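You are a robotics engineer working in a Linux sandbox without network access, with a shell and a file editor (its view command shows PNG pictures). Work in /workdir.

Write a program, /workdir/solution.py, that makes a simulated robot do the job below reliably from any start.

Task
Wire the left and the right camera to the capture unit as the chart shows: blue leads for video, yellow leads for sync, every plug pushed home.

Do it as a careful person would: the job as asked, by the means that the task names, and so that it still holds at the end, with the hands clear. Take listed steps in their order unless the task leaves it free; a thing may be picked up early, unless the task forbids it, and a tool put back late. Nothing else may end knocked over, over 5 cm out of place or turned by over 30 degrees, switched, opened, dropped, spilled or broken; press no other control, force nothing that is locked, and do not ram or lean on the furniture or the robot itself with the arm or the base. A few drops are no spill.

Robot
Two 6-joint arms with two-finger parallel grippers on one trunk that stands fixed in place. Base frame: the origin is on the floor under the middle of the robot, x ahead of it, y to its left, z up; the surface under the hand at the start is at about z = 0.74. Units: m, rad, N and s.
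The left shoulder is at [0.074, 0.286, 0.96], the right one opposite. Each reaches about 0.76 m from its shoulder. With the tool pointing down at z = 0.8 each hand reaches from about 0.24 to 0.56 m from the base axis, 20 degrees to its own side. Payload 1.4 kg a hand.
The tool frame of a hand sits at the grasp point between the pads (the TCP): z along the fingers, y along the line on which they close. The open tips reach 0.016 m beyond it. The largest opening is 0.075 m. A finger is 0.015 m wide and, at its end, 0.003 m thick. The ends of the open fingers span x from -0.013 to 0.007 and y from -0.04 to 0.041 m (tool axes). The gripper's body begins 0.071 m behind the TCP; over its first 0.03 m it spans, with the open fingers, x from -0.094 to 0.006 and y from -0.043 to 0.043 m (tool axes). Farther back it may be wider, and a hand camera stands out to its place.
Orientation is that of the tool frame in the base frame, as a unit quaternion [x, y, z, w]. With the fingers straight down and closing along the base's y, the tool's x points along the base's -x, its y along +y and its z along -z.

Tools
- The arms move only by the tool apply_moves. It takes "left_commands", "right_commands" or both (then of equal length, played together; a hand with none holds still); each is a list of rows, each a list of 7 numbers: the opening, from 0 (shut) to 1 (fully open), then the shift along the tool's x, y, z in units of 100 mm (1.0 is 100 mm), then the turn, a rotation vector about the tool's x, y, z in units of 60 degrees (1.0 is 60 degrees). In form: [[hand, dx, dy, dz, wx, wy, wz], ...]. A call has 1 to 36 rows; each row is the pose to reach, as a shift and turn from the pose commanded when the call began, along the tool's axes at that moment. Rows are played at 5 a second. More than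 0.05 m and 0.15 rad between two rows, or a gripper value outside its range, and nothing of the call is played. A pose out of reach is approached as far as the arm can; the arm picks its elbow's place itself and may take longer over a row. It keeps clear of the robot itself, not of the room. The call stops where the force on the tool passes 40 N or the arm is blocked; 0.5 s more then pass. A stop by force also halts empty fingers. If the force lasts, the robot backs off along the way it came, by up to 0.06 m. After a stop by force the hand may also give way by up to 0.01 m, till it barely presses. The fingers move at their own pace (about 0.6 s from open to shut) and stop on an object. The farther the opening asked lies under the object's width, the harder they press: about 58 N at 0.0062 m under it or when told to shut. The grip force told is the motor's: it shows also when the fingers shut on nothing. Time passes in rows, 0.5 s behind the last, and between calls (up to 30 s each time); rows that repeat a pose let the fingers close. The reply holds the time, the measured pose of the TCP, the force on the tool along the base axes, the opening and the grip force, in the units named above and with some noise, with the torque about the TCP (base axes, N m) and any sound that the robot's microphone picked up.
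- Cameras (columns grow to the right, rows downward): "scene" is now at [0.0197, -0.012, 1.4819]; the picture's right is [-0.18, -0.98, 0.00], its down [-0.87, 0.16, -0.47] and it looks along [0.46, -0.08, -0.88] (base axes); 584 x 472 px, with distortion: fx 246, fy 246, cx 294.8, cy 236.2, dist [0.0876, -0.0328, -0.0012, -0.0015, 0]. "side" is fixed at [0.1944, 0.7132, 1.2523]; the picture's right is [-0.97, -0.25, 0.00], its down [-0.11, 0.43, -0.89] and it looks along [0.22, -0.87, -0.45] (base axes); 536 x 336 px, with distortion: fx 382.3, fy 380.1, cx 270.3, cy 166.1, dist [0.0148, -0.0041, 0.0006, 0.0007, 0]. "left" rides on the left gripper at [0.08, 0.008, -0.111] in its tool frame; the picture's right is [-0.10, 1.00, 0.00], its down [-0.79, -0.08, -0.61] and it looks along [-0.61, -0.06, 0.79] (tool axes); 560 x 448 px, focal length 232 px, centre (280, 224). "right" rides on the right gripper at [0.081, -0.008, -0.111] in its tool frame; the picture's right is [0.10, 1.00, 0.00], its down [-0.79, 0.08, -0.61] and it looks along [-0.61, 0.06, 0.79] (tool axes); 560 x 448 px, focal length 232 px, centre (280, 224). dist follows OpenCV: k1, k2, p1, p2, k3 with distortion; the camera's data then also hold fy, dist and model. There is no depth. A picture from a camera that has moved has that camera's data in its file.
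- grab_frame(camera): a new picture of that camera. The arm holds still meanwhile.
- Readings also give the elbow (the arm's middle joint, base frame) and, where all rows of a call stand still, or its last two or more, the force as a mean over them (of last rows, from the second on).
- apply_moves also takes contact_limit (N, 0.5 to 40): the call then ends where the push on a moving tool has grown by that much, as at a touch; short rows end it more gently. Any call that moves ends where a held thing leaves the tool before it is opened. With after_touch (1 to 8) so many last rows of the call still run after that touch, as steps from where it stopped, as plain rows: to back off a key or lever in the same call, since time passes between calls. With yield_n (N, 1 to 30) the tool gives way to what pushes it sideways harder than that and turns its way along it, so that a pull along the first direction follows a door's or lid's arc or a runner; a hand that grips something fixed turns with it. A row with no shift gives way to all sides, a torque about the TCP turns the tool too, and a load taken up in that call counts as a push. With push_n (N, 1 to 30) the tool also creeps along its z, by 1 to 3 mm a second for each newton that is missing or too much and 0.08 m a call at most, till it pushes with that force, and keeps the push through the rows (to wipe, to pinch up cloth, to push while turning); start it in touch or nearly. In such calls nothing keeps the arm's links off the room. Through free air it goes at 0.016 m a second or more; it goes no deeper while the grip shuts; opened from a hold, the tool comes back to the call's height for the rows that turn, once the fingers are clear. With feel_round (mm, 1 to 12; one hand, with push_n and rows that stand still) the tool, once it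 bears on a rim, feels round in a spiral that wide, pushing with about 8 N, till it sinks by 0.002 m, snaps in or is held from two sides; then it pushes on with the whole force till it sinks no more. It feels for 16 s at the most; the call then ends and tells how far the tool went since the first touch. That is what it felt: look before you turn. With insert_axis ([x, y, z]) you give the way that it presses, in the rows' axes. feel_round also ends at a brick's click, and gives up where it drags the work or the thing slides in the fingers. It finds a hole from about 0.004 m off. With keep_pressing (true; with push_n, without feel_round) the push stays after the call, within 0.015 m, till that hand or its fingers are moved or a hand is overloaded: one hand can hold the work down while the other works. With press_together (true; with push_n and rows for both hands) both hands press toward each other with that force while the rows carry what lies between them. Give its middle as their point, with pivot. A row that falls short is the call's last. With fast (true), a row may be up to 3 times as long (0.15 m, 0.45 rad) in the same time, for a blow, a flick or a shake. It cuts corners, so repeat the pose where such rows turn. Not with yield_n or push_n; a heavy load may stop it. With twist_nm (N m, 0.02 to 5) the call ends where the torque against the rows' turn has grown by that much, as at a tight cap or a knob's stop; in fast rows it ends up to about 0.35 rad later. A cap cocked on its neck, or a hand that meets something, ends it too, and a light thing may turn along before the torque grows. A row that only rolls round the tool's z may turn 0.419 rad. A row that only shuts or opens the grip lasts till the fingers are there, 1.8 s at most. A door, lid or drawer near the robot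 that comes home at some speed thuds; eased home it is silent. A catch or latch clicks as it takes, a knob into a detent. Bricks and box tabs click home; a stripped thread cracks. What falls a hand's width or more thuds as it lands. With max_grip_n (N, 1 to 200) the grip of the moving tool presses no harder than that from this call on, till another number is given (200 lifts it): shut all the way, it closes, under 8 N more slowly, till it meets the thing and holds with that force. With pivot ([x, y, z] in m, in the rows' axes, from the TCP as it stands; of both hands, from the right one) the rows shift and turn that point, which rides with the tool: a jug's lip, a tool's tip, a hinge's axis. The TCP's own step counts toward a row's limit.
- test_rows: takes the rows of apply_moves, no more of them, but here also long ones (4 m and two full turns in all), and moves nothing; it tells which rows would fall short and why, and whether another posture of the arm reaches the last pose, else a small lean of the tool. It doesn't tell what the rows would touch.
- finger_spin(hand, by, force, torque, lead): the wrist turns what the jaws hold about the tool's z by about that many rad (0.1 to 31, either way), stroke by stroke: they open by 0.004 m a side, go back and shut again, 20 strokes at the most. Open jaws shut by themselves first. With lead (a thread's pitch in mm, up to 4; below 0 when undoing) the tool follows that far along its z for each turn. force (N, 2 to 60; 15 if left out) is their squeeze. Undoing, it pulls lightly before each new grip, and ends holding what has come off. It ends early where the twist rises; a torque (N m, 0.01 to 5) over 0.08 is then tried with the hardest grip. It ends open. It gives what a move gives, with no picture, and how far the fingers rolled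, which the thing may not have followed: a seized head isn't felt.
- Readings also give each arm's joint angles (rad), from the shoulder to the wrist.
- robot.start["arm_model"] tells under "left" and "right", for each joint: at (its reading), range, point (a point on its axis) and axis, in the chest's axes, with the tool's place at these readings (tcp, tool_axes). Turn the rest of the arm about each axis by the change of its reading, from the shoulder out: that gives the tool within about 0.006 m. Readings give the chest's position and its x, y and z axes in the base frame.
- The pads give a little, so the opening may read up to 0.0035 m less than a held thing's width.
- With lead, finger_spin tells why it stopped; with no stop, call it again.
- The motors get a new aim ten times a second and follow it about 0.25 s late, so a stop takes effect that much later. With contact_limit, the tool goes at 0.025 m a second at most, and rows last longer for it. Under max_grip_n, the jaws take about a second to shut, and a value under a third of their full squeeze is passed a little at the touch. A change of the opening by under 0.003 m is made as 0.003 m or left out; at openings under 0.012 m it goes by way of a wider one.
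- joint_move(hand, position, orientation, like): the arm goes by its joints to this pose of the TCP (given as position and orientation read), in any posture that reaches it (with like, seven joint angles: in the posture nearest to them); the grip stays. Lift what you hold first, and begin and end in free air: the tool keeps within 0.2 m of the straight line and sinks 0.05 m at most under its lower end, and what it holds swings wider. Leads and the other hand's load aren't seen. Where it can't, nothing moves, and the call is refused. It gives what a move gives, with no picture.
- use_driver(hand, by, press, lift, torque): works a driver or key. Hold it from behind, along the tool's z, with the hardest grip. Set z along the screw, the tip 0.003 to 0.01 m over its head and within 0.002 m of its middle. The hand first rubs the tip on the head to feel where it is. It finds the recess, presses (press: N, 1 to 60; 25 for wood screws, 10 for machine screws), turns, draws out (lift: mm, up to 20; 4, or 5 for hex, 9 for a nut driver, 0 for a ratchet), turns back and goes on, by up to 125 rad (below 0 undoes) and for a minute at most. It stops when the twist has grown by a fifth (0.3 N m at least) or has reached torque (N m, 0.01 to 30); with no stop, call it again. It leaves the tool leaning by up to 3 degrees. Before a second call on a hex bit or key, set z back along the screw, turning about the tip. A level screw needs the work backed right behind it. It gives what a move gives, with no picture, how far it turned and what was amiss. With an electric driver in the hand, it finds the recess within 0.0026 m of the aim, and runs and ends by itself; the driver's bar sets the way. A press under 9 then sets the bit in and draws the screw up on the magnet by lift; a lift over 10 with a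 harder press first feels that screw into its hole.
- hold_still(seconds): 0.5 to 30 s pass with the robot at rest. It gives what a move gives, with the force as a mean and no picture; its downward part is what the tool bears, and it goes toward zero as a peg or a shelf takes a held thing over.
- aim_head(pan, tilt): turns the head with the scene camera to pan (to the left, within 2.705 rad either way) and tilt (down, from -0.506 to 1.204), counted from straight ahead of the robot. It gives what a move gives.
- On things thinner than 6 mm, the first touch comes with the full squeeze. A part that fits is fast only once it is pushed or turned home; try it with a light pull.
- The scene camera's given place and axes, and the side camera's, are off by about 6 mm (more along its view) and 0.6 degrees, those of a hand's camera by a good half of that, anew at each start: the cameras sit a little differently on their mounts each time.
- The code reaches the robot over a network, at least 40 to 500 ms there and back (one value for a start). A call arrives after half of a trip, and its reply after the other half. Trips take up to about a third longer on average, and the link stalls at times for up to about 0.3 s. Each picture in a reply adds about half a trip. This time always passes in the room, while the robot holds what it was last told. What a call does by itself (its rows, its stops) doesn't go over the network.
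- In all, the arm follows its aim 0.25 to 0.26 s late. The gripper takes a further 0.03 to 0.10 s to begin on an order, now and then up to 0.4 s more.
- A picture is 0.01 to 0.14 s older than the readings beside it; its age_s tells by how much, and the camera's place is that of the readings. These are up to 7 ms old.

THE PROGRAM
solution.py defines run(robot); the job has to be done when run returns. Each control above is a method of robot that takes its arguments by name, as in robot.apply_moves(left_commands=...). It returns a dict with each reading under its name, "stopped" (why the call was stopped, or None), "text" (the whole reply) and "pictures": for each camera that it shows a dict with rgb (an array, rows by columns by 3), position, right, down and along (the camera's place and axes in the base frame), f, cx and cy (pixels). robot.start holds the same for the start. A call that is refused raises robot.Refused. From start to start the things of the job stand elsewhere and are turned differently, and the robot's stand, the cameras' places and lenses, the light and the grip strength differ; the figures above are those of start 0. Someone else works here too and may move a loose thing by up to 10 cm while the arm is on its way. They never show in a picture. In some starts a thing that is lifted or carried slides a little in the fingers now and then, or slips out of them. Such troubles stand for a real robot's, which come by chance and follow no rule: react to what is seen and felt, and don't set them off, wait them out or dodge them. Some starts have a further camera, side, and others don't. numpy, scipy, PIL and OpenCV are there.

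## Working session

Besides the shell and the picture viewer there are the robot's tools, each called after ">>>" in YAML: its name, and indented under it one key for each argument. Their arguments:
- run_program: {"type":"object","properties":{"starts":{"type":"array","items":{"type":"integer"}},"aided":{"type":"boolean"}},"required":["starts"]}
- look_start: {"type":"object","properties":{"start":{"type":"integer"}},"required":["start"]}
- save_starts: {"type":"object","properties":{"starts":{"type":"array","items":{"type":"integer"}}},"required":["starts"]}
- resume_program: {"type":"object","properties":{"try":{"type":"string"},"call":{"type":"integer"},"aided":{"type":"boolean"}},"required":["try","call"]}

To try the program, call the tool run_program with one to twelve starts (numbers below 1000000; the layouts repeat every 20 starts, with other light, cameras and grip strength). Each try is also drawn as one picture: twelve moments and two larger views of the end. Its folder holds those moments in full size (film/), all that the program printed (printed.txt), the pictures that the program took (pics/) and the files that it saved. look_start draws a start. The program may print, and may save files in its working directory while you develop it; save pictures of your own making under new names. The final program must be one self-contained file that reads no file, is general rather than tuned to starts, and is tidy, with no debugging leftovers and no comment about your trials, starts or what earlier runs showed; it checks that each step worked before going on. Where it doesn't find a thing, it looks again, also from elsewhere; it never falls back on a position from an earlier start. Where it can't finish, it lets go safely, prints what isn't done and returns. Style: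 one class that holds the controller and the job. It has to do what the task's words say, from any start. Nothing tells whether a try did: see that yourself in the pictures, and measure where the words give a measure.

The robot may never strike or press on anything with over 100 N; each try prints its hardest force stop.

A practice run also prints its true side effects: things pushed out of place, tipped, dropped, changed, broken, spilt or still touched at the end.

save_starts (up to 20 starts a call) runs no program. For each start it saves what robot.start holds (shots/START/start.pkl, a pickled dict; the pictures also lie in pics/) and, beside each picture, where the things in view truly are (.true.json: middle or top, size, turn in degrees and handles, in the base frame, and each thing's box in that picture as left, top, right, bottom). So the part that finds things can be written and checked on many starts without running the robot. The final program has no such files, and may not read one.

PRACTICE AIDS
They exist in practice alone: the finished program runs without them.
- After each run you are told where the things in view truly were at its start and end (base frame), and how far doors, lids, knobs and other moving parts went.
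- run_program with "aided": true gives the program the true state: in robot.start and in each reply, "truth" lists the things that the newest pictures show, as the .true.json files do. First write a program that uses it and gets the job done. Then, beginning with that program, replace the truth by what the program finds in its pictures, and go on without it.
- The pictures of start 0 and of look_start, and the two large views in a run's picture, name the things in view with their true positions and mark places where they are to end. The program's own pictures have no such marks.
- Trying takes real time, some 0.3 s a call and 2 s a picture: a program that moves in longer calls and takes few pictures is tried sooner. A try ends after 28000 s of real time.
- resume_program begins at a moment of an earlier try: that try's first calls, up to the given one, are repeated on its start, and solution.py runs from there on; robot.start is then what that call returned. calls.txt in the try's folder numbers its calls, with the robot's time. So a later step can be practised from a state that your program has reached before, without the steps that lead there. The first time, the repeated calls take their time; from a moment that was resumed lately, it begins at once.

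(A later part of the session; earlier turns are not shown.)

```bash
cd /workdir && cat src/p3_leads.py src/p4_trace.py src/p5_grips.py
```

```text
# ---------------------------------------------------------------- the leads
# A plug's frame lies on its axis at the front of its body; x points to the tip.

BODY_LENGTH, BOOT_LENGTH, NOSE_LENGTH, PLUG_HEIGHT = 0.028, 0.010, 0.013, 0.007
MAP_CORNER, MAP_STEP, MAP_SHAPE = np.array([0.12, -0.62]), 0.002, (280, 620)
# Boxes in the rig's frame: the unit, and each camera's body and foot.
RIG_BOXES = [np.array([[0, -0.11, 0], [0.15, 0.11, 0.091]])] + [
    np.array(box) + Y * side * CAMERA_OFFSET for side in (1, -1)
    for box in ([[0, -0.036, 0.040], [0.10, 0.036, 0.091]], [[0.0, -0.036, 0], [0.07, 0.036, 0.006]])]


def box_corners(box):
    return np.stack(np.meshgrid(*np.transpose(box)), -1).reshape(-1, 3)


def map_points(height):
    return np.dstack([np.moveaxis(np.indices(MAP_SHAPE), 0, 2) * MAP_STEP + MAP_CORNER, np.full(MAP_SHAPE, height)])


def map_values(image, points):
    return sample(image, np.atleast_2d((points[..., :2] - MAP_CORNER) / MAP_STEP)[None, ..., ::-1].reshape(
        -1, points.shape[-2], 2)).reshape(points.shape[:-1])


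def lead_colours(view):
    """For each kind of lead, how much of each pixel has its colour."""
    blue, yellow = colour_maps(view, 0.6)
    return {VIDEO: np.clip((blue - 0.02) / 0.14, 0, 1), SYNC: np.clip((yellow - 0.05) / 0.14, 0, 1)}


def table_map(views, height):
    """The leads' colours on the table seen from above, each place from the pictures that show it best."""
    points = map_points(TABLE + height)
    total, colours = np.zeros(MAP_SHAPE, np.float32), {VIDEO: 0, SYNC: 0}
    for view in views:
        uv, sight = pixels(view, points), view.pose[:3, 3] - points
        clear = cv2.erode(in_sight(view, uv, 2).astype(np.float32), np.ones((3, 3)))
        weight = clear * cv2.blur(clear, (9, 9)) ** 4 * (0.3 * sight[..., 2] / (sight ** 2).sum(2)) ** 8
        total = total + weight
        colours = {kind: colours[kind] + weight * sample(tint, uv) for kind, tint in view.colours.items()}
    colours = {kind: (tint / (total + 1e-12)).astype(np.float32) for kind, tint in colours.items()}
    for tint in colours.values():
        wide = cv2.morphologyEx((tint > 0.15).astype(np.uint8), cv2.MORPH_OPEN, np.ones((25, 25)))
        tint[grown(wide, 12) > 0] = 0
    return colours


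def patch(back, front, inner, outer):
    """Points of two strips that lie along a plug, mirrored about its axis."""
    across = np.linspace(inner, outer, 3)
    return np.stack(np.meshgrid(np.linspace(back, front, 7), np.r_[across, -across], [0]), -1).reshape(-1, 3)


def plug_guesses(tint):
    """Poses at which a map shows a thick coloured end with a thin tail, the best first."""
    thick = cv2.blur(tint, (5, 5))
    spots = map_points(TABLE + PLUG_HEIGHT)[thick > 0.7]
    if not 0 < len(spots) < 30000:
        return []
    parts = [(patch(-0.011, 0.011, 0.001, 0.0045), 1.0), (patch(-0.036, -0.018, 0, 0.001), 0.4),
             (patch(0.019, 0.030, 0.001, 0.006), -0.7), (patch(-0.040, -0.026, 0.007, 0.011), -0.4),
             (patch(-0.010, 0.010, 0.014, 0.018), -0.3)]
    yaws = np.radians(np.arange(0, 360, 6))
    scores = np.array([sum(weight * map_values(tint, spots[:, None] + part @ rotation(Z * yaw).T).mean(1)
                           for part, weight in parts) for yaw in yaws])
    guesses = []
    for i in np.argsort(-scores.max(0)):
        if scores[:, i].max() > 0.6 and all(np.linalg.norm(spots[i] - other) > 0.014 for other, _, _ in guesses):
            guesses.append((spots[i], yaws[scores[:, i].argmax()], scores[:, i].max()))
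    return [(level_pose(spot, yaw) @ frame(X * BODY_LENGTH / 2), score) for spot, yaw, score in guesses]


def ring(x, radius, count=16):
    angles = np.arange(count) * 2 * np.pi / count
    return np.c_[np.full(count, x), radius * np.cos(angles), radius * np.sin(angles)]


def rounded_box(box, radius):
    core = box_corners(np.array(box) + [[radius], [-radius]])
    out = np.array([way for way in np.ndindex(2, 2, 2) if any(way)]) * 1.0
    out *= radius / np.linalg.norm(out, axis=1)[:, None]
    return np.vstack([corner + out * np.sign(corner - core.mean(0)) for corner in core])


PLUG_BODY = {VIDEO: rounded_box([[-BODY_LENGTH, -0.0079, -0.0068], [0, 0.0079, 0.0068]], 0.0015),
             SYNC: np.vstack([ring(0, 0.0067, 32), ring(-BODY_LENGTH, 0.0067, 32)])}
PLUG_TAIL = np.vstack([ring(-BODY_LENGTH, 0.0048), ring(-BODY_LENGTH - BOOT_LENGTH, 0.004), ring(-0.06, 0.005)])
PLUG_NOSE = box_corners([[0, -0.006, -0.004], [NOSE_LENGTH, 0.006, 0.004]])


def plug_outline(view, kind):
    """The outline, for fit_outline, of a plug's body where neither its tail nor its nose covers it."""
    body = PLUG_BODY[kind]

    def outline(pose):
        uv = project(view, carry(pose, body))
        hull = cv2.convexHull(uv.astype(np.float32), returnPoints=False).ravel()
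        hull = np.r_[hull, hull[0]]
        sides = np.diff(uv[hull], axis=0)
        lengths = np.r_[0, np.cumsum(np.linalg.norm(sides, axis=1))]
        along = np.linspace(0, lengths[-1], int(np.clip(lengths[-1] / 1.5, 24, 90)), endpoint=False)
        points = np.column_stack([np.interp(along, lengths, body[hull, k]) for k in range(3)])
        normals = sides[np.searchsorted(lengths, along, "right") - 1][:, ::-1] * [-1, 1]
        normals /= np.linalg.norm(normals, axis=1)[:, None]
        faces_camera = pose[:3, 0] @ pose[:3, 3] < 0
        covers = [cv2.convexHull(project(view, carry(pose, part)).astype(np.float32))
                  for part in (PLUG_TAIL, PLUG_NOSE)[:1 + faces_camera]]
        free = np.array([all(cv2.pointPolygonTest(cover, spot, True) < -1.0 for cover in covers)
                         for spot in project(view, carry(pose, points)).tolist()])
        return points[free], normals[free], np.full(free.sum(), kind)
    return outline


def fit_plug(view, kind, guesses, shifts, degrees, reaches, trust=1.25):
    """The plug's outline fitted to the picture from these guesses; the first counts for more, by a factor."""
    covariance = np.diag(np.r_[shifts, np.radians(degrees)] ** 2)
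    outline, tint = plug_outline(view, kind), view.rgb @ CHANNELS[kind]
    fits = [fit_outline(view, outline, inverse(view.pose) @ guess, covariance, reaches) for guess in guesses]
    for fit in fits:
        fit.score = 0.0
        if fit.hits > 8:
            points, normals, _ = outline(fit.pose)
            uv = project(view, carry(fit.pose, points))[None]
            contrast = sample(tint, uv + 1.5 * normals) - sample(tint, uv - 1.5 * normals)
            fit.score = fit.share * np.clip(contrast / 5, 0, 1).mean() ** 3
        fit.pose = view.pose @ fit.pose
    return max(fits, key=lambda fit: fit.score * (trust if fit is fits[0] else 1))


def fit_lying_plug(view, kind, plug, doubt, reaches):
    """Fit a plug that lies about here, within doubt. Its cable may lift its rear, or twist it onto an edge."""
    steps = [frame(doubt * np.array([x, y, 0])) for x, y in product((0, -1.5, 1.5), (0, -1.2, 1.2))]
    leeway = [doubt, doubt, 0.0005 + 0.1 * doubt], [2, 2, 1000 * doubt + 1], reaches
    fit = fit_plug(view, kind, [plug @ step for step in steps], *leeway)
    if fit.share > 0.85:
        return fit
    attitudes = [frame(0, rotation(Y * dip)) for dip in (0, 0.25)]
    attitudes += [frame(Z * 0.003, rotation(X * roll)) for roll in (-0.8, 0.8) if kind == VIDEO]
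    flat = level_pose(plug[:3, 3], heading(plug))
    other = fit_plug(view, kind, [flat @ step @ attitude for step, attitude in product(steps, attitudes)], *leeway)
    return other if other.share > 0.8 and other.score > 1.25 * fit.score else fit


# ---------------------------------------------------------------- which plugs belong together

CABLE_RADIUS, STRIDE = 0.003, 0.008
CABLE_LENGTH = {VIDEO: 0.472, SYNC: 0.495}      # from one plug's body to the other's
CHART_TRUST = 10.0                              # the pictures must speak so much against a lead that was wired
BENDS = np.radians([(turn, climb) for turn in (-32, -20, -12, -6, -2, 2, 6, 12, 20, 32) for climb in (-7, 0, 7)])


def colour_evidence(views, kind):
    """A function that tells how well all the pictures agree that points in space have a lead's colour."""
    tints = []
    for view in views:
        colours = view.colours
        tints.append(cv2.GaussianBlur(np.maximum(colours[kind], 0.5 * colours[VIDEO + SYNC - kind]), (0, 0), 0.7))

    def evidence(points):
        total, weights = 0.5 * 0.02, 0.02
        for view, tint in zip(views, tints):
            uv = pixels(view, points)
            weight = in_sight(view, uv, 2) * (0.1 / ((points - view.pose[:3, 3]) ** 2).sum(-1)) ** 2
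            total, weights = total + weight * sample(tint, uv), weights + weight
        return total / weights
    return evidence


def varied_best(points, angles, costs):
    """The best of these courses; only so many from each patch of table, so that both ways of a crossing stay."""
    order = np.argsort(costs)
    cells = np.c_[points / [0.003, 0.003, 0.006], angles / 0.17].round() @ 1000.0 ** np.arange(5)
    order = order[np.sort(np.unique(cells[order], return_index=True)[1])]
    patches = (points[order, :2] / 0.02).round() @ [1, 1000]
    grouped = np.argsort(patches, kind="stable")
    ranks = np.arange(len(order)) - np.searchsorted(patches[grouped], patches[grouped])
    return order[np.sort(grouped[ranks < 130])[:700]]


def follow_cable(evidence, plug, length):
    """The best courses of a cable that leaves this plug: one set of candidates for each stride."""
    points, angles, costs = carry(plug, [-X * BODY_LENGTH]), np.array([[heading(plug) + np.pi, 0]]), np.zeros(1)
    strides = [Record(points=points, angles=angles, costs=costs, parents=[0])]
    for _ in range(round(length / STRIDE)):
        angles = angles[:, None] + BENDS
        yaw, climb = np.moveaxis(angles, 2, 0)
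        points = points[:, None] + STRIDE * np.dstack([np.cos(yaw) * np.cos(climb), np.sin(yaw) * np.cos(climb),
                                                       np.sin(climb)])
        height = np.maximum(points[..., 2] - TABLE - CABLE_RADIUS, 0)
        points[..., 2] = TABLE + CABLE_RADIUS + height
        climb[height == 0] = 0
        costs = (costs[:, None] + (BENDS ** 2).sum(1) * 6 + 2 * (1 - evidence(points))
                 + np.interp(height, [0, 0.015, 0.06, 0.1], [0, 0.15, 0.3, 3])).ravel()
        points, angles = points.reshape(-1, 3), angles.reshape(-1, 2)
        keep = varied_best(points, angles, costs)
        points, angles, costs = points[keep], angles[keep], costs[keep]
        strides.append(Record(points=points, angles=angles, costs=costs, parents=keep // len(BENDS)))
    return strides


def course(strides, count, index):
    points = []
    for stride in strides[count::-1]:
        points.append(stride.points[index])
        index = stride.parents[index]
    return np.array(points[::-1])


def meeting(first, second, length):
    """The cost and the course of the best cable of this length whose halves come from two plugs and meet."""
    def marks(stride, sense):
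        yaw = stride.angles[:, 0]
        return np.c_[stride.points / [0.003, 0.003, 0.008], sense * np.c_[np.cos(yaw), np.sin(yaw)] / 0.35]

    best, total = (np.inf, None), len(first) - 1
    for count in range(6, total - 5, 3):
        near = first[count]
        tree = cKDTree(np.c_[marks(near, 1), np.sqrt(near.costs - near.costs[0])])
        for rest in range(total - count - 2, total - count + 3):
            far = second[rest]
            gaps, indices = tree.query(np.c_[marks(far, -1), 0 * far.costs], distance_upper_bound=7)
            costs = near.costs[0] + gaps ** 2 + far.costs + (((count + rest) * STRIDE - length) / 0.008) ** 2
            if costs.min() < best[0]:
                index = costs.argmin()
                best = costs[index], np.vstack([course(first, count, indices[index]), course(second, rest, index)[-2::-1]])
    return best


def lead_options(views, kind, ends):
    """Every way in which a cable may join two of these ends, or run from one to a plug that is not seen."""
    evidence, length, options = colour_evidence(views, kind), CABLE_LENGTH[kind], []
    courses = [follow_cable(evidence, end.pose, length) for end in ends]
    for i, (end, strides) in enumerate(zip(ends, courses)):
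        for other, back in zip(ends[:i], courses):
            cost, path = meeting(strides, back, length)
            if end.socket and other.socket == partner(end.socket):
                cost -= CHART_TRUST
            if path is not None:
                options.append(Record(kind=kind, ends=[end, other], path=path, cost=cost + end.doubt + other.doubt))
        path = course(strides, len(strides) - 1, 0)
        hidden = Record(pose=level_pose(path[-1], strides[-1].angles[0, 0]) @ frame(X * BODY_LENGTH),
                        socket=None, doubt=None)
        options.append(Record(kind=kind, ends=[end, hidden], path=path, cost=strides[-1].costs[0] + end.doubt + 15))
    return options


def find_leads(views, tint, kind, seated):
    """The two leads of a kind, given the map of their colour and the poses of the plugs that are in sockets.

    A lead's lead_by tells how much worse the best other pairing of the plugs explains the pictures.
    """
    ends = [Record(pose=pose, socket=socket, doubt=-50.0) for socket, pose in seated.items()]
    guesses = plug_guesses(tint)
    ends += [Record(pose=pose, socket=None, doubt=20 * max(0.0, 1.3 - score))
             for rank, (pose, score) in enumerate(guesses[:6 - len(seated)]) if rank < 4 - len(seated) or score > 0.9]
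    options = lead_options(views, kind, ends)
    for option in options:
        option.key = {id(end) for end in option.ends}
    pairs = sorted(((a, b) for i, a in enumerate(options) for b in options[:i] if not a.key & b.key),
                   key=lambda pair: pair[0].cost + pair[1].cost)
    if not pairs:
        return []
    for lead, other in (pairs[0], pairs[0][::-1]):
        rival = next((a.cost + b.cost for a, b in pairs
                      if any(o.key & lead.key and o.key & other.key for o in (a, b))), np.inf)
        lead.lead_by = rival - lead.cost - other.cost
    return list(pairs[0])


# ---------------------------------------------------------------- grips
# A grip is taken on a spot: a level frame on the table under a plug or a cable, with x along the lead.
# Its style is the hand's turn from the spot, its lean forward and its tilt sideways, in degrees.

LEAN = 35                 # at this lean the fingers' front edge stands about upright
PLUG_IN_STYLES = [(turn, LEAN, 0) for turn in (0, 10, -10, 20, -20)]
CARRY_STYLES = list(product((0, 180, 15, -15, 165, -165), (LEAN, 10), (0, 10, -10, 18, -18)))
HOVER = Z * 0.035
FRONT_SLANT = np.polyfit(FINGER_FRONT[:, 2], FINGER_FRONT[:, 0], 1)     # a finger widens all the way to its root
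GRIPPED_WIDTH = {VIDEO: 0.0152, SYNC: 0.0124}
# How a held plug's pose differs from that of its outline, whose far edge is blurred and in shadow.
OUTLINE_OFFSET = {VIDEO: twist([0, 0, -0.0002, 0, -0.014, 0]), SYNC: twist([0, 0, -0.0005, 0, 0.011, 0])}
EDGEWISE_WIDTH = 0.0131   # of a video plug that lies on its side
SOCKETS = [(device, hand, kind) for kind in (VIDEO, SYNC) for hand in HANDS for device in ("camera", "unit")]


def socket_name(socket):
    device, hand, kind = socket
    return f"the {hand} {KIND_NAME[kind]} socket of the {device}"


def partner(socket):
    """The socket that the chart joins to this one."""
    return ("unit" if socket[0] == "camera" else "camera", *socket[1:])


def plug_spot(plug):
    return level_pose([*carry(plug, -X * 0.015)[:2], TABLE], heading(plug))


def cable_spot(path, index):
    along = path[index - 1] - path[index + 1]
    return level_pose([*path[index, :2], TABLE], np.arctan2(along[1], along[0]))


def grip_pose(spot, style=(0, LEAN, 0), opening=0.0):
    """The hand astride a spot, with its lower fingertip on the table."""
    turn, lean, tilt = np.radians(style)
    return (spot @ level_pose(Z * abs(np.sin(tilt)) * (opening / 2 + 0.003), turn) @ frame(0, rotation(X * tilt))
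            @ hand_pose(-X * 0.006, 0, lean) @ frame(-FINGER_TIP))


USUAL_HOLD = inverse(grip_pose(plug_spot(np.eye(4)))) @ frame(Z * (TABLE + PLUG_HEIGHT))


def squared_hold(held):
    """A plug's pose in the tool's frame once the flat pads have centred it and turned it parallel to them."""
    along = held[:3, 0] * [1, 0, 1] / np.linalg.norm(held[[0, 2], 0])
    return frame(carry(held, -X * 0.019) * [1, 0, 1] + 0.019 * along, np.column_stack([along, Y, np.cross(along, Y)]))


def hand_points(opening):
    """Points on the outside of the fingers, the gripper's body and the camera, in the tool's frame."""
    fingers = [(x, side * (opening / 2 + np.interp(-z, -FINGER_BACK[:, 2], FINGER_BACK[:, 1])), z)
               for z in np.linspace(0.016, -0.062, 14) for side in (1, -1)
               for x in np.linspace(np.polyval(FRONT_SLANT, z), 0.006, 8)]
    body = [(x, y, -0.071) for x in np.linspace(-0.094, 0.006, 7) for y in np.linspace(-0.043, 0.043, 7)]
    return np.vstack([fingers, body, box_corners([[0.06, -0.028, -0.13], [0.10, 0.028, -0.095]])])


def trunk_room(arm, q):
    """How far the hand is from the place where the robot stops it short of its own body."""
    outmost = np.vstack([box_corners([[-0.094, -0.043, -0.071], [0.006, 0.043, -0.071]]),
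                         [[0.006, 0.018, 0.016], [0.006, -0.018, 0.016], arm.mount[:3, 3]]])
    return carry(forward(arm, q)[0], outmost)[:, 0].min() - 0.191


def lead_points(lead):
    """Rows of x, y and radius of discs that cover a lead as seen from above."""
    cable = np.vstack([lead.path, (lead.path[1:] + lead.path[:-1]) / 2])
    plugs = np.vstack([carry(end.pose, np.outer([-0.022, -0.014, -0.006, 0.005], X)) for end in lead.ends])
    return np.vstack([np.c_[cable[:, :2], np.full(len(cable), CABLE_RADIUS)],
                      np.c_[plugs[:, :2], np.full(len(plugs), 0.009)]])


def side_room(spot, clutter, back=0.014, front=0.010):
    """How far to either side of a spot the table is free of discs, from so far behind it to so far before it."""
    along, aside = ((clutter[:, :2] - spot[:2, 3]) @ spot[:2, :2]).T
    beyond = np.maximum(np.maximum(along - front, -back - along) - clutter[:, 2], 0)
    return np.min(np.abs(aside) - clutter[:, 2] + 5 * beyond, initial=1.0)


def path_from(lead, end):
    return lead.path if end is lead.ends[0] else lead.path[::-1]
```

```bash
cd /workdir && cat src/p6_motion.py
```

```text
# ---------------------------------------------------------------- the job

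TRAVEL_HEIGHT = TABLE + 0.135
ROW_UNITS = np.r_[[0.1] * 3, [np.pi / 3] * 3]
# Where a plug is aimed, across and up from the socket's middle, try after try.
SEARCH = np.array([(0, 0.5), (0, 0.5), (0, 0.5), (0, 2.3), (0, -1.3), (0, 0.5), (1.8, 0.5), (-1.8, 0.5)]) / 1000
# A plug that binds is rocked rather than forced: the force, and the degrees by which it is dipped and swung.
# Pulls stay light, since the soft arm springs back when the plug comes free.
PUSHES = [(20, 0, 0), (24, 0, 0), (26, 3, 0), (26, -4, 0), (28, 6, 0), (28, -8, 0), (28, 0, 2.5), (28, 0, -2.5),
          (33, 0, 0)]
PULLS = [(5, 2, 0), (8, 2, 0), (9, 5, 0), (9, -2, 0), (9, 8, 0), (9, -6, 0), (10, 2, 2.5), (10, 2, -2.5), (13, 2, 0)]
# Shifts and tilts of a camera from which the rig is sought anew when it fits a picture badly.
NUDGES = [np.r_[0, 0, 0, tilt, 0] for tilt in product((0, -0.026, 0.026), repeat=2)] + [
    sign * 0.008 * way for sign in (1, -1) for way in np.eye(6)[:2]]
SURVEY_SHIFTS = np.array([(0, 0, 0), (0, 0.08, 0), (0.02, -0.05, 0.02)])
ROUNDS = 40


class Setback(Exception):
    """A step did not work; the job goes on from a fresh look."""


class Wiring:
    """The controller of both arms and the job that they do."""

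    def __init__(self, robot):
        self.robot = robot
        self.arms = {hand: new_arm(robot.start, hand) for hand in HANDS}
        self.rig = None
        self.leads = []
        self.depths = {}          # for each socket with a plug in it, how far that is from home
        self.tried = []           # the grips taken since a plug last went home
        self.grip = None          # the grip in use
        self.snapped = False

    # ------------------------------------------------------------ moving

    def note(self, reply):
        for hand, arm in self.arms.items():
            read = frame(reply[hand + "_position"], quaternion_axes(reply[hand + "_orientation"]))
            note_joints(arm, np.array(reply[hand + "_joint angles"])[MOVING_JOINTS], read)
            arm.width, arm.force = reply[hand + "_grip_width"], np.array(reply[hand + "_contact_force"])
        self.snapped |= "snap" in str(reply.get("heard"))
        return reply

    def anchor(self, arm):
        """Make the commanded pose known: it becomes the pose that the motors have."""
        aim = np.clip(arm.q, arm.limits[:, 0] + 0.01, arm.limits[:, 1] - 0.01)
        pose = forward(arm, aim)[0]
        turn = rotation_vector(pose[:3, :3] @ rotation(Y * np.pi))
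        angle = np.linalg.norm(turn)
        (x, y, z), w = turn * np.sinc(angle / 2 / np.pi) / 2, np.cos(angle / 2)
        arm.aim = aim
        with suppress(self.robot.Refused):
            self.note(self.robot.joint_move(hand=arm.hand, position=pose[:3, 3].tolist(), orientation=[-z, w, x, -y],
                                            like=np.insert(aim, 2, 0.0).tolist()))

    def play(self, arm, aims, pace=0.04):
        """Send the motors' aim through these joint angles; tells whether it got to the end."""
        path = [arm.aim]
        for aim in aims:
            aim = np.clip(aim, arm.limits[:, 0] + 0.002, arm.limits[:, 1] - 0.002)
            speeds = np.array([forward(arm, q)[1] @ (aim - path[-1]) for q in np.linspace(path[-1], aim, 5)])
            rows = max(np.linalg.norm(speeds[:, :3], axis=1).max() / pace,
                       np.linalg.norm(speeds[:, 3:], axis=1).max() / 0.135)
            path += list(np.linspace(path[-1], aim, int(rows) + 2)[1:])
        path = path[1:]
        while path:
            back = inverse(forward(arm, arm.aim)[0])
            steps = [untwist(back @ forward(arm, q)[0]) for q in path[:36]]
            count = next((i for i, step in enumerate(steps) if np.linalg.norm(step[3:]) > 1.6), len(steps))
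            rows = [[arm.opening, *(step / ROW_UNITS).tolist()] for step in steps[:count]]
            reply = self.note(self.robot.apply_moves(**{arm.hand + "_commands": rows}))
            if reply["stopped"] or "out of reach" in reply["text"] or np.abs(arm.q - path[count - 1]).max() > 0.25:
                for each in self.arms.values():     # a stop resets the commands of both arms
                    self.anchor(each)
                return False
            arm.aim, path = path[count - 1], path[count:]
        return True

    def aim_for(self, arm, q, way):
        """The aim that draws the links to q when they come there this way."""
        return q + np.where(way > 0, arm.trail[1] + BACKLASH, arm.trail[0] - BACKLASH)

    def joints_for(self, arm, pose, near=None):
        q = solve_joints(arm, pose, near)
        if joint_margin(arm, q) < 0:
            raise Setback(f"a pose is out of the {arm.hand} arm's reach")
        return q

    def follow(self, arm, path, pace=0.04, rest=3):
        """Draw the links through these joint angles; tells the way that each was last drawn."""
        aims, last, way = [arm.aim], arm.q - arm.slack, np.zeros(6)
        for q in path:
            moves = np.abs(q - last) > 0.0007
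            way = np.where(moves, q - last, way)
            aims.append(np.where(moves, self.aim_for(arm, q, way), aims[-1]))
            last = np.where(moves, q, last)
        if self.play(arm, aims[1:] + aims[-1:] * rest, pace):
            return way
        if np.abs(arm.q - path[-1]).max() > 0.06:
            raise Setback(f"the {arm.hand} arm was stopped")
        return np.zeros(6)

    def line(self, arm, pose, step=0.02):
        """Joint angles along the straight way from here to this pose."""
        start, path = true_tool(arm), [arm.q - arm.slack]
        gap = pose_gap(start, pose)
        count = max(np.linalg.norm(gap[:3]) / step, np.linalg.norm(gap[3:]) / 0.2)
        for part in np.linspace(0, 1, int(count) + 2)[1:]:
            between = frame(start[:3, 3] + part * gap[:3], rotation(part * gap[3:]) @ start[:3, :3])
            path.append(self.joints_for(arm, between, path[-1]))
        return path[1:]

    def glide(self, arm, pose):
        self.follow(arm, self.line(arm, pose), 0.025)

    def creep(self, arm, pose, step, learn=False):
        """One slow, even stroke: the sticky joints land better so than after small corrections."""
        before = arm.q
        way = self.follow(arm, self.line(arm, pose, step), 0.012)
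        for row, sign in enumerate((-1, 1) if learn else ()):
            trail = sign * np.clip(sign * (arm.aim - arm.q), 0.1 * STICTION, STICTION + 0.015)
            drawn = (sign * way > 0) & (sign * (arm.q - before) > 0.008)
            arm.trail[row] += 0.5 * drawn * (trail - arm.trail[row])

    def travel(self, arm, pose):
        """Go to a pose by way of a height that is clear of everything."""
        def raised(q):
            for height in TRAVEL_HEIGHT - np.array([0, 0.02, 0.04]):
                tool = shifted(true_tool(arm, q), X * max(0.0, -trunk_room(arm, q)))
                high = solve_joints(arm, shifted(tool, Z * max(0.0, height - tool[2, 3])), q)
                if joint_margin(arm, high) >= 0:
                    return high
            return q
        arm.trim = np.eye(4)
        goal = self.joints_for(arm, pose)
        up, over = raised(arm.q), raised(goal)
        self.follow(arm, [up, up, *map(raised, np.linspace(up, over, 4)[1:-1]), over, over, goal])

    def press(self, arm, goal, point, force):
        """Push for a moment toward a pose; each joint is aimed as far beyond it as its share of the force needs."""
        jacobian, tool = true_jacobian(arm), true_tool(arm)
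        q = self.joints_for(arm, goal, arm.q)
        aim = self.aim_for(arm, q, np.linalg.solve(jacobian, np.r_[force, 0, 0, 0]))
        torques = jacobian.T @ np.r_[force, np.cross(point - tool[:3, 3], force)]
        self.play(arm, [aim + torques / STIFFNESS] * 3 + [aim] * 2, 0.045)

    def set_opening(self, arm, width):
        arm.opening = float(np.clip(width / FULL_OPENING, 0, 1))
        if not self.play(arm, [arm.aim] * 3):
            self.play(arm, [arm.aim] * 3)

    def inner_first(self):
        return sorted(self.arms.values(), key=lambda arm: SIDE[arm.hand] * true_tool(arm)[1, 3])

    def park(self, arm):
        arm.opening = 1.0
        self.view_pose(arm, (0.27, 0.44, 0.97), 0, 30)

    # ------------------------------------------------------------ looking

    def look(self, arm):
        picture = self.robot.grab_frame(camera=arm.hand)["pictures"][arm.hand]
        view = new_view(picture, arm.gains)
        view.pose, view.hidden = true_camera(arm), grown(gripper_mask(view, arm.mount, arm.width), 4)
        view.colours = lead_colours(view)
        return view

    def measure_mount(self, arm, picture):
        """Find how the camera sits on the hand from the outline of the open fingers."""
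        view = new_view(picture)
        fit = fit_outline(view, edges_outline(view, finger_edges(arm.width)), inverse(nominal_mount(arm.hand)),
                          spread(0.003, 0.35), [10, 8, 5, 3, 2, 2])
        if fit.share > 0.5:
            arm.mount = inverse(fit.pose)
        view.pose, view.hidden = true_camera(arm), grown(gripper_mask(view, arm.mount, arm.width), 8)
        arm.gains = colour_gains(view)
        return fit.share > 0.5

    def search_rig(self, view):
        """Where the rig seems to stand in this picture, found without knowing it beforehand."""
        for roll, pitch in ((0, 0), (1, 0), (-1, 0), (0, 1), (0, -1), (1, 1), (1, -1), (-1, 1), (-1, -1)):
            fits = [(fit_rig(view, guess, spread(0.01, 4), [6, 5, 3, 2, 2]), guess)
                    for guess in rig_guesses(view, np.radians([5.0 * roll, 5.0 * pitch, 0]), 4)]
            fit, guess = max(fits, key=lambda pair: pair[0].hits)
            if fit.hits > 150 and fit.share > 0.65:
                return view.pose @ fit.pose @ inverse(view.pose) @ guess
        return None

    def sight_rig(self, arm, view, start=np.zeros(6)):
        """Correct the arm's model, and the picture's pose, by the rig as the picture shows it."""
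        covariance = camera_covariance(arm)
        blur = view.f * np.sqrt(np.trace(covariance[:3, :3]) / 0.2 ** 2 + np.trace(covariance[3:, 3:]))
        fit = fit_rig(view, self.rig, 2 * covariance, [int(np.clip(2 * blur, 3, 6)), 3, 2, 2], start)
        if fit.share < 0.9:
            fit = max([fit] + [fit_rig(view, self.rig, 2 * covariance + spread(0.002, 1), [4, 3, 2, 2], start + nudge)
                               for nudge in NUDGES], key=lambda fit: fit.hits)
        if fit.hits < 25 or fit.share < 0.45:
            return False
        view.pose = view.pose @ inverse(fit.pose)
        calibrate(arm, view.pose, fit.information)
        return True

    def view_pose(self, arm, place, lean, yaw=0.0):
        """Go to a pose that is given for the left arm, and mirrored for the right."""
        self.travel(arm, hand_pose(np.multiply(place, [1, SIDE[arm.hand], 1]), np.radians(yaw) * SIDE[arm.hand],
                                   np.radians(lean)))

    def view_from(self, arm, place, lean, yaw=0.0):
        self.view_pose(arm, place, lean, yaw)
        return self.look(arm)

    def find_rig(self, arm):
        """Find the rig with this arm's camera and calibrate the arm on it."""
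        for place, lean in (((0.42, 0.20, 0.98), 15), ((0.40, 0.16, 0.94), 30), ((0.36, 0.26, 1.02), 20)):
            view = self.view_from(arm, place, lean)
            seen = self.search_rig(view)
            if seen is not None:
                if self.rig is None:
                    self.rig = level_pose([*seen[:2, 3], TABLE], heading(seen))
                if self.sight_rig(arm, view, untwist(inverse(view.pose) @ seen @ inverse(self.rig) @ view.pose)):
                    return
        raise Setback(f"the {arm.hand} camera does not find the capture unit")

    def get_ready(self):
        """Calibrate both arms."""
        for arm in self.arms.values():
            self.anchor(arm)
        for arm in self.inner_first():
            self.view_pose(arm, (0.30, 0.30, 0.99), 0)
        for arm in self.arms.values():
            self.find_rig(arm)
            self.sight_rig(arm, self.view_from(arm, (0.42, 0.20, 0.86), 35, -15))
            self.sight_rig(arm, self.view_from(arm, (0.36, 0.25, 0.88), 25, 45))
            self.view_pose(arm, (0.30, 0.30, 0.99), 0)

    def socket_pose(self, socket):
        return self.rig @ frame(socket_place(*socket))

    def plug_depth(self, views, socket):
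        """How far the plug in a socket is from home, or None if there is none."""
        kind, mouth = socket[2], self.socket_pose(socket)
        if colour_evidence(views, kind)(carry(mouth, patch(-0.025, -0.013, 0, 0.004))).mean() < 0.6:
            return None
        fits = [fit_plug(view, kind, [mouth @ frame(-X * out)], [0.002, 0.0005, 0.0005], [1, 1, 1], [3, 2, 2])
                for view in views for out in (0, 0.005, 0.010)]
        return -(inverse(mouth) @ max(fits, key=lambda fit: fit.hits).pose)[0, 3]

    def survey(self, shift):
        """Look the table over from four places, and find the leads and what is in the sockets."""
        views = []
        for arm in self.inner_first():
            arm.opening = 1.0
            for place, lean in (((0.42, 0.20, 0.98), 15), ((0.30, 0.24, 0.99), 0)):
                views.append(self.view_from(arm, place + shift, lean))
                self.sight_rig(arm, views[-1])
        self.depths = {socket: depth for socket in SOCKETS if (depth := self.plug_depth(views, socket)) is not None}
        for view in views:
            for box in RIG_BOXES:
                mask = np.zeros_like(view.hidden)
                fill_hull(mask, pixels(view, carry(self.rig, box_corners(box))))
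                view.hidden |= grown(mask, 2)
        tints = table_map(views, 0.005)
        self.leads = [lead for kind in (VIDEO, SYNC) for lead in find_leads(
            views, tints[kind], kind, {socket: self.socket_pose(socket) for socket in self.depths if socket[2] == kind})]
```

```bash
cd /workdir && cat src/p7_handling.py
```

```text
    # ------------------------------------------------------------ taking and leaving the leads

    def hover(self, grip):
        """Bring the hand over its grip, with the other arm out of the way, and look."""
        for arm in self.arms.values():
            if arm is not grip.arm:
                self.park(arm)
        self.grip, grip.arm.opening = grip, grip.opening / FULL_OPENING
        self.travel(grip.arm, shifted(grip.pose, HOVER + Z * 0.01))
        self.creep(grip.arm, shifted(grip.pose, Z * 0.022), 0.004, learn=True)
        return self.look(grip.arm)

    def touch_down(self, arm, pose):
        """Lower the fingertips till something stops them; tells how far above the pose that was."""
        for depth in (0.003, 0.006, 0.009):
            self.creep(arm, shifted(pose, -Z * depth), 0.003)
            low = (carry(true_tool(arm), FINGER_TIP) - carry(pose, FINGER_TIP))[2]
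            self.trace('touch', depth, pose_gap(pose, true_tool(arm)), arm.force / 1000)
            if low + depth > 0.0025 or arm.force[2] > 9:
                break
        if arm.force[2] > 9:
            self.play(arm, [(arm.q + arm.aim) / 2])
        arm.trim = arm.trim @ inverse(true_camera(arm)) @ shifted(true_camera(arm), -Z * min(low, 0.004))
        return low

    def landing(self, grip, plug):
        """The hand's pose on a plug as it is now seen. To plug it in, the hand dips as the plug's nose does."""
        spot, dip = plug_spot(plug) @ frame(X * 0.013 * plug[2, 0]), np.degrees(np.arcsin(-plug[2, 0]))
        for less in (dip, dip / 2, 0) if grip.direct and dip > 7 else (0,):
            pose = grip_pose(spot, np.subtract(grip.style, (0, less, 0)), grip.opening)
            if self.reaches(grip.arm, pose, -0.003) and (not less or self.hand_room(pose, grip.opening) > 0.004):
                return pose
        return frame(pose[:3, 3], grip.pose[:3, :3])

    def land_on_plug(self, grip):
        """Set the open fingers down astride a plug on the table; gives the plug's pose."""
        arm, kind, view = grip.arm, grip.kind, self.hover(grip)
        fit = fit_lying_plug(view, kind, grip.end.pose, 0.005, [8, 5, 3, 2])
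        self.trace('hover', fit.hits, fit.share, untwist(inverse(grip.end.pose) @ fit.pose))
        if fit.hits < 18 or fit.share < 0.5:
            raise Setback(f"a {KIND_NAME[kind]} plug is no longer where it was seen")
        plug, bias = fit.pose, np.zeros(3)
        for _ in range(3):
            grip.pose = self.landing(grip, plug)
            low = self.touch_down(arm, shifted(grip.pose, bias))
            # The table's true height tells where along the line of sight the plug lies.
            sight, rise = plug[:3, 3] - view.pose[:3, 3], min(low, 0.004)
            plug = shifted(plug, sight * (TABLE + PLUG_HEIGHT + rise - plug[2, 3]) / sight[2] - Z * rise)
            view = self.look(arm)
            fit = fit_lying_plug(view, kind, plug, 0.003, [6, 4, 3, 2])
            plug = fit.pose
            miss = (carry(true_tool(arm), FINGER_TIP) - carry(self.landing(grip, plug), FINGER_TIP)) * [1, 1, 0]
            along, aside, _ = miss @ plug_spot(plug)[:3, :3]
            self.trace('down', fit.hits, fit.share, fit.step, np.array([along, aside, low]))
            if fit.hits < 10 or fit.share < 0.4:
                raise Setback(f"a {KIND_NAME[kind]} plug is not between the fingers")
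            if abs(aside) < 0.0055 and (-0.005 < along < 0.0035 and low < 0.0055 if grip.direct
                                        else abs(along) < 0.007 and low < 0.009):
                return plug
            bias -= 0.5 * miss
            self.glide(arm, shifted(grip.pose, HOVER))
        raise Setback("the fingers do not land beside the plug")

    def turn_over(self, grip):
        """The held plug lay on its side: set it down with the hand rolled, this way and that in turn."""
        sense = (-1) ** sum(other.direct and other.socket == grip.socket for other in self.tried)
        for tilt in (50 * sense, -50 * sense):
            style = (grip.style[0], LEAN, tilt)
            spots = self.better_spots(grip.lead, grip.end, [grip.arm], style, straightness=0)
            if spots:
                pose = grip_pose(spots[0], style, grip.opening)
                self.travel(grip.arm, shifted(pose, HOVER))
                grip.pose = pose
                self.creep(grip.arm, shifted(pose, Z * 0.001), 0.004)
                self.trace('turned', tilt, spots[0][:3, 3], np.degrees(heading(spots[0])).round())
                return

    def grasp_plug(self, grip):
        """Take hold of a plug on the table; gives its pose in the tool's frame."""
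        arm, plug = grip.arm, self.land_on_plug(grip)
        plug = inverse(true_tool(arm)) @ plug
        for _ in range(3):
            self.set_opening(arm, 0)
            self.trace('shut', arm.width)
            if grip.direct and grip.kind == VIDEO and abs(arm.width - EDGEWISE_WIDTH) < 0.001:
                self.turn_over(grip)
                raise Setback("a video plug lay on its side")
            spare = arm.width - GRIPPED_WIDTH[grip.kind]
            if (-0.0012 if grip.direct else -0.004) < spare < 0.0012:
                return squared_hold(plug)
            self.set_opening(arm, grip.opening)
            if spare > 0 and not grip.direct:       # another cable is caught too: grip above it
                self.creep(arm, shifted(true_tool(arm), Z * 0.005), 0.002)
        raise Setback("the fingers did not close on the plug as they should")

    def grasp_cable(self, grip):
        kind, view = grip.kind, self.hover(grip)
        asides = np.arange(-0.008, 0.0081, 0.001)
        stripe = patch(-0.012, 0.012, 0, 0.002) + Z * CABLE_RADIUS
        uv = pixels(view, carry(grip.spot, stripe + np.outer(asides, Y)[:, None]))
        seen = in_sight(view, uv)
        cover = (sample(view.colours[kind], uv) * seen).sum(1) / np.maximum(seen.sum(1), 15)
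        self.trace('cable', cover.max(), asides[cover.argmax()])
        if cover.max() < 0.5:
            raise Setback(f"a {KIND_NAME[kind]} cable is no longer where it was seen")
        grip.pose = shifted(grip.pose, grip.spot[:3, 1] * asides[cover > 0.9 * cover.max()].mean())
        if self.touch_down(grip.arm, grip.pose) > 0.007:
            raise Setback("the fingers came down on something")
        self.set_opening(grip.arm, 0)
        self.trace('shut', grip.arm.width)
        if not 0.0015 < grip.arm.width < 0.0065:
            raise Setback("the fingers did not close on the cable")

    def release(self, arm, opening):
        """Open the fingers where they are, and rise."""
        self.play(arm, [arm.q])
        self.set_opening(arm, opening)
        self.glide(arm, shifted(true_tool(arm), Z * 0.04))

    def shift(self, grip, goal):
        """Carry a plug or a cable low over the table to this pose of the hand, and leave it there."""
        arm = grip.arm
        if grip.index:
            self.grasp_cable(grip)
        else:
            self.grasp_plug(grip)
        goal = shifted(goal, Z * np.clip(pose_gap(grip.pose, true_tool(arm))[2], 0, 0.008))
        self.glide(arm, shifted(grip.pose, Z * 0.022))
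        self.glide(arm, shifted(goal, Z * 0.022))
        self.creep(arm, shifted(goal, Z * 0.001), 0.006)
        self.release(arm, grip.opening)

    def let_go(self):
        """After a setback: lay what is held back on the table, and bring the hand up."""
        grip, self.grip = self.grip, None
        if grip is None:
            return
        arm = grip.arm
        with suppress(Setback, self.robot.Refused):
            if arm.opening == 0 and arm.width > 0.0015 and true_tool(arm)[2, 3] > grip.pose[2, 3] + 0.012:
                self.travel(arm, shifted(grip.pose, HOVER))
                self.creep(arm, shifted(grip.pose, Z * 0.003), 0.006)
        with suppress(Setback, self.robot.Refused):
            self.release(arm, grip.opening)

    # ------------------------------------------------------------ plugging in

    def hand_at(self, socket, depth, aside=(0, 0)):
        """The hand's pose that has the held plug's tip so deep in a socket."""
        return self.socket_pose(socket) @ frame([depth - NOSE_LENGTH, *aside]) @ inverse(self.grip.held)

    def tip_depth(self, socket):
        return carry(inverse(self.socket_pose(socket)) @ true_tool(self.grip.arm) @ self.grip.held, X * NOSE_LENGTH)[0]

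    def push(self, socket, depth, force, dip=0, swing=0):
        """Push or pull the held plug toward a depth. A push acts a little low, which keeps the plug level."""
        mouth = self.socket_pose(socket)
        rocked = mouth @ frame(0, rotation(np.radians([0, dip, swing]))) @ inverse(mouth) @ self.hand_at(socket, depth)
        self.press(self.grip.arm, rocked, mouth[:3, 3] - Z * np.clip(0.0003 * force, 0, 0.006), force * mouth[:3, 0])
        self.trace('push', force, untwist(inverse(mouth) @ true_tool(self.grip.arm) @ self.grip.held @ frame(X * NOSE_LENGTH)), self.snapped)

    def sight_sockets(self):
        """With a plug in the hand: check that it is still there, and take the hand's place from the rig."""
        arm = self.grip.arm
        view = self.look(arm)
        if abs(arm.width - GRIPPED_WIDTH[self.grip.kind]) > 0.002:
            raise Setback("the plug has slipped from the fingers")
        if not self.sight_rig(arm, view):
            raise Setback("the sockets are not in sight")
        return view

    def sight_plug(self, socket, doubt=0.0002):
        """See how the plug sits in the fingers; doubt is how unsure that is along the plug."""
        arm, kind, view = self.grip.arm, self.grip.kind, self.sight_sockets()
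        view.hidden[:] = 0
        held, swing = (squared_hold(self.grip.held), 0.3) if kind == VIDEO else (self.grip.held, 1)
        guesses = [true_tool(arm) @ held @ twist([-0.012, 0, up, 0, pitch, 0]) @ frame(X * 0.012)
                   for up, pitch in product((0, -0.004, 0.004), (0, -0.2, 0.2, -0.45, 0.45))]
        fit = fit_plug(view, kind, guesses, [doubt, 0.0005, 0.0015], [1, 4, swing], [5, 3, 2, 2], trust=1.5)
        self.grip.held = inverse(true_tool(arm)) @ fit.pose @ OUTLINE_OFFSET[kind]
        slid = untwist(inverse(USUAL_HOLD) @ self.grip.held)
        room = self.hand_room(self.hand_at(socket, NOSE_LENGTH), arm.width)
        self.trace('held', fit.hits, fit.share, fit.step, slid, np.array([room]))
        if fit.score < 0.08 or slid[0] > 0.014 or abs(slid[4]) > 0.3 or room < 0.001:
            raise Setback("the plug has slid in the fingers")

    def feel_face(self, socket):
        """Touch the face above the socket with the plug's tip: that tells how far from the camera the plug is."""
        arm = self.grip.arm
        self.sight_plug(socket, 0.001)
        for depth in (0.008, 0.016):
            self.creep(arm, self.hand_at(socket, depth, (0, 0.013)), 0.004)
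            self.trace('feel', depth, np.array([self.tip_depth(socket)]), arm.force / 1000)
            if self.tip_depth(socket) < depth - 0.004:
                view = self.sight_sockets()
                plug = true_tool(arm) @ self.grip.held
                sight = plug[:3, 3] - view.pose[:3, 3]
                self.trace('face', np.array([self.tip_depth(socket)]))
                plug = shifted(plug, -sight * self.tip_depth(socket) / (sight @ self.rig[:3, 0]))
                self.grip.held = inverse(true_tool(arm)) @ plug
                return

    def enter(self, socket, aside):
        """One stroke at a socket; tells whether the tip has gone in."""
        arm = self.grip.arm
        self.glide(arm, self.hand_at(socket, -0.03, aside))
        self.creep(arm, self.hand_at(socket, -0.012, aside), 0.004, learn=True)
        self.sight_plug(socket)
        self.snapped = False
        self.creep(arm, self.hand_at(socket, 0.004, aside), 0.002)
        self.trace('stroke', aside, untwist(inverse(self.socket_pose(socket)) @ true_tool(arm) @ self.grip.held @ frame(X * NOSE_LENGTH)))
        self.push(socket, 0.008, 8)
        return self.tip_depth(socket) > 0.0022

    def push_home(self, socket):
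        """Push a plug whose tip has gone in; tells whether it was heard to snap home."""
        for force, dip, swing in PUSHES:
            self.push(socket, NOSE_LENGTH, force, dip, swing)
            if self.snapped or self.tip_depth(socket) < 0.0055:
                break
        return self.snapped

    def pull_out(self, socket):
        for force, dip, swing in PULLS:
            self.push(socket, 0.003, -force, dip, swing)
            if self.tip_depth(socket) < 0.002:
                return
        self.release(self.grip.arm, self.grip.opening)
        raise Setback(f"a plug sticks in {socket_name(socket)}")

    def plug_in(self, grip, socket):
        """Take a plug from the table, find its socket's opening and push the plug till it snaps home."""
        arm = grip.arm
        grip.held = self.grasp_plug(grip)
        self.travel(arm, self.hand_at(socket, -0.04, (0, 0.013)))
        try:
            for attempt, aside in enumerate(SEARCH):
                if attempt in (0, 2, 5):
                    if attempt:
                        self.glide(arm, self.hand_at(socket, -0.03, (0, 0.013)))
                    self.feel_face(socket)
                if self.enter(socket, aside):
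                    if self.push_home(socket):
                        self.tried = []
                        return self.release(arm, 0.027)
                    self.pull_out(socket)
            raise Setback(f"the plug does not go into {socket_name(socket)}")
        except Setback:
            if arm.opening == 0:
                self.glide(arm, shifted(true_tool(arm), -0.03 * self.rig[:3, 0]))
            raise

    def unplug(self, socket):
        """Draw a plug out of its socket and lay it on the table before it."""
        arm, mouth = self.arms_for(socket)[0], self.socket_pose(socket)
        pose = mouth @ frame(-X * self.depths[socket]) @ inverse(USUAL_HOLD)
        grip = Record(arm=arm, kind=socket[2], pose=pose, opening=0.027, held=USUAL_HOLD)
        self.sight_rig(arm, self.hover(grip))
        self.creep(arm, pose, 0.003)
        self.set_opening(arm, 0)
        if abs(arm.width - GRIPPED_WIDTH[socket[2]]) > 0.002:
            raise Setback(f"the fingers did not close on the plug in {socket_name(socket)}")
        self.pull_out(socket)
        self.glide(arm, self.hand_at(socket, -0.04))
        grip.pose = grip_pose(plug_spot(mouth @ frame(-X * 0.07)))
        self.glide(arm, shifted(grip.pose, HOVER))
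        self.creep(arm, shifted(grip.pose, Z * 0.002), 0.006)
        self.release(arm, grip.opening)
```

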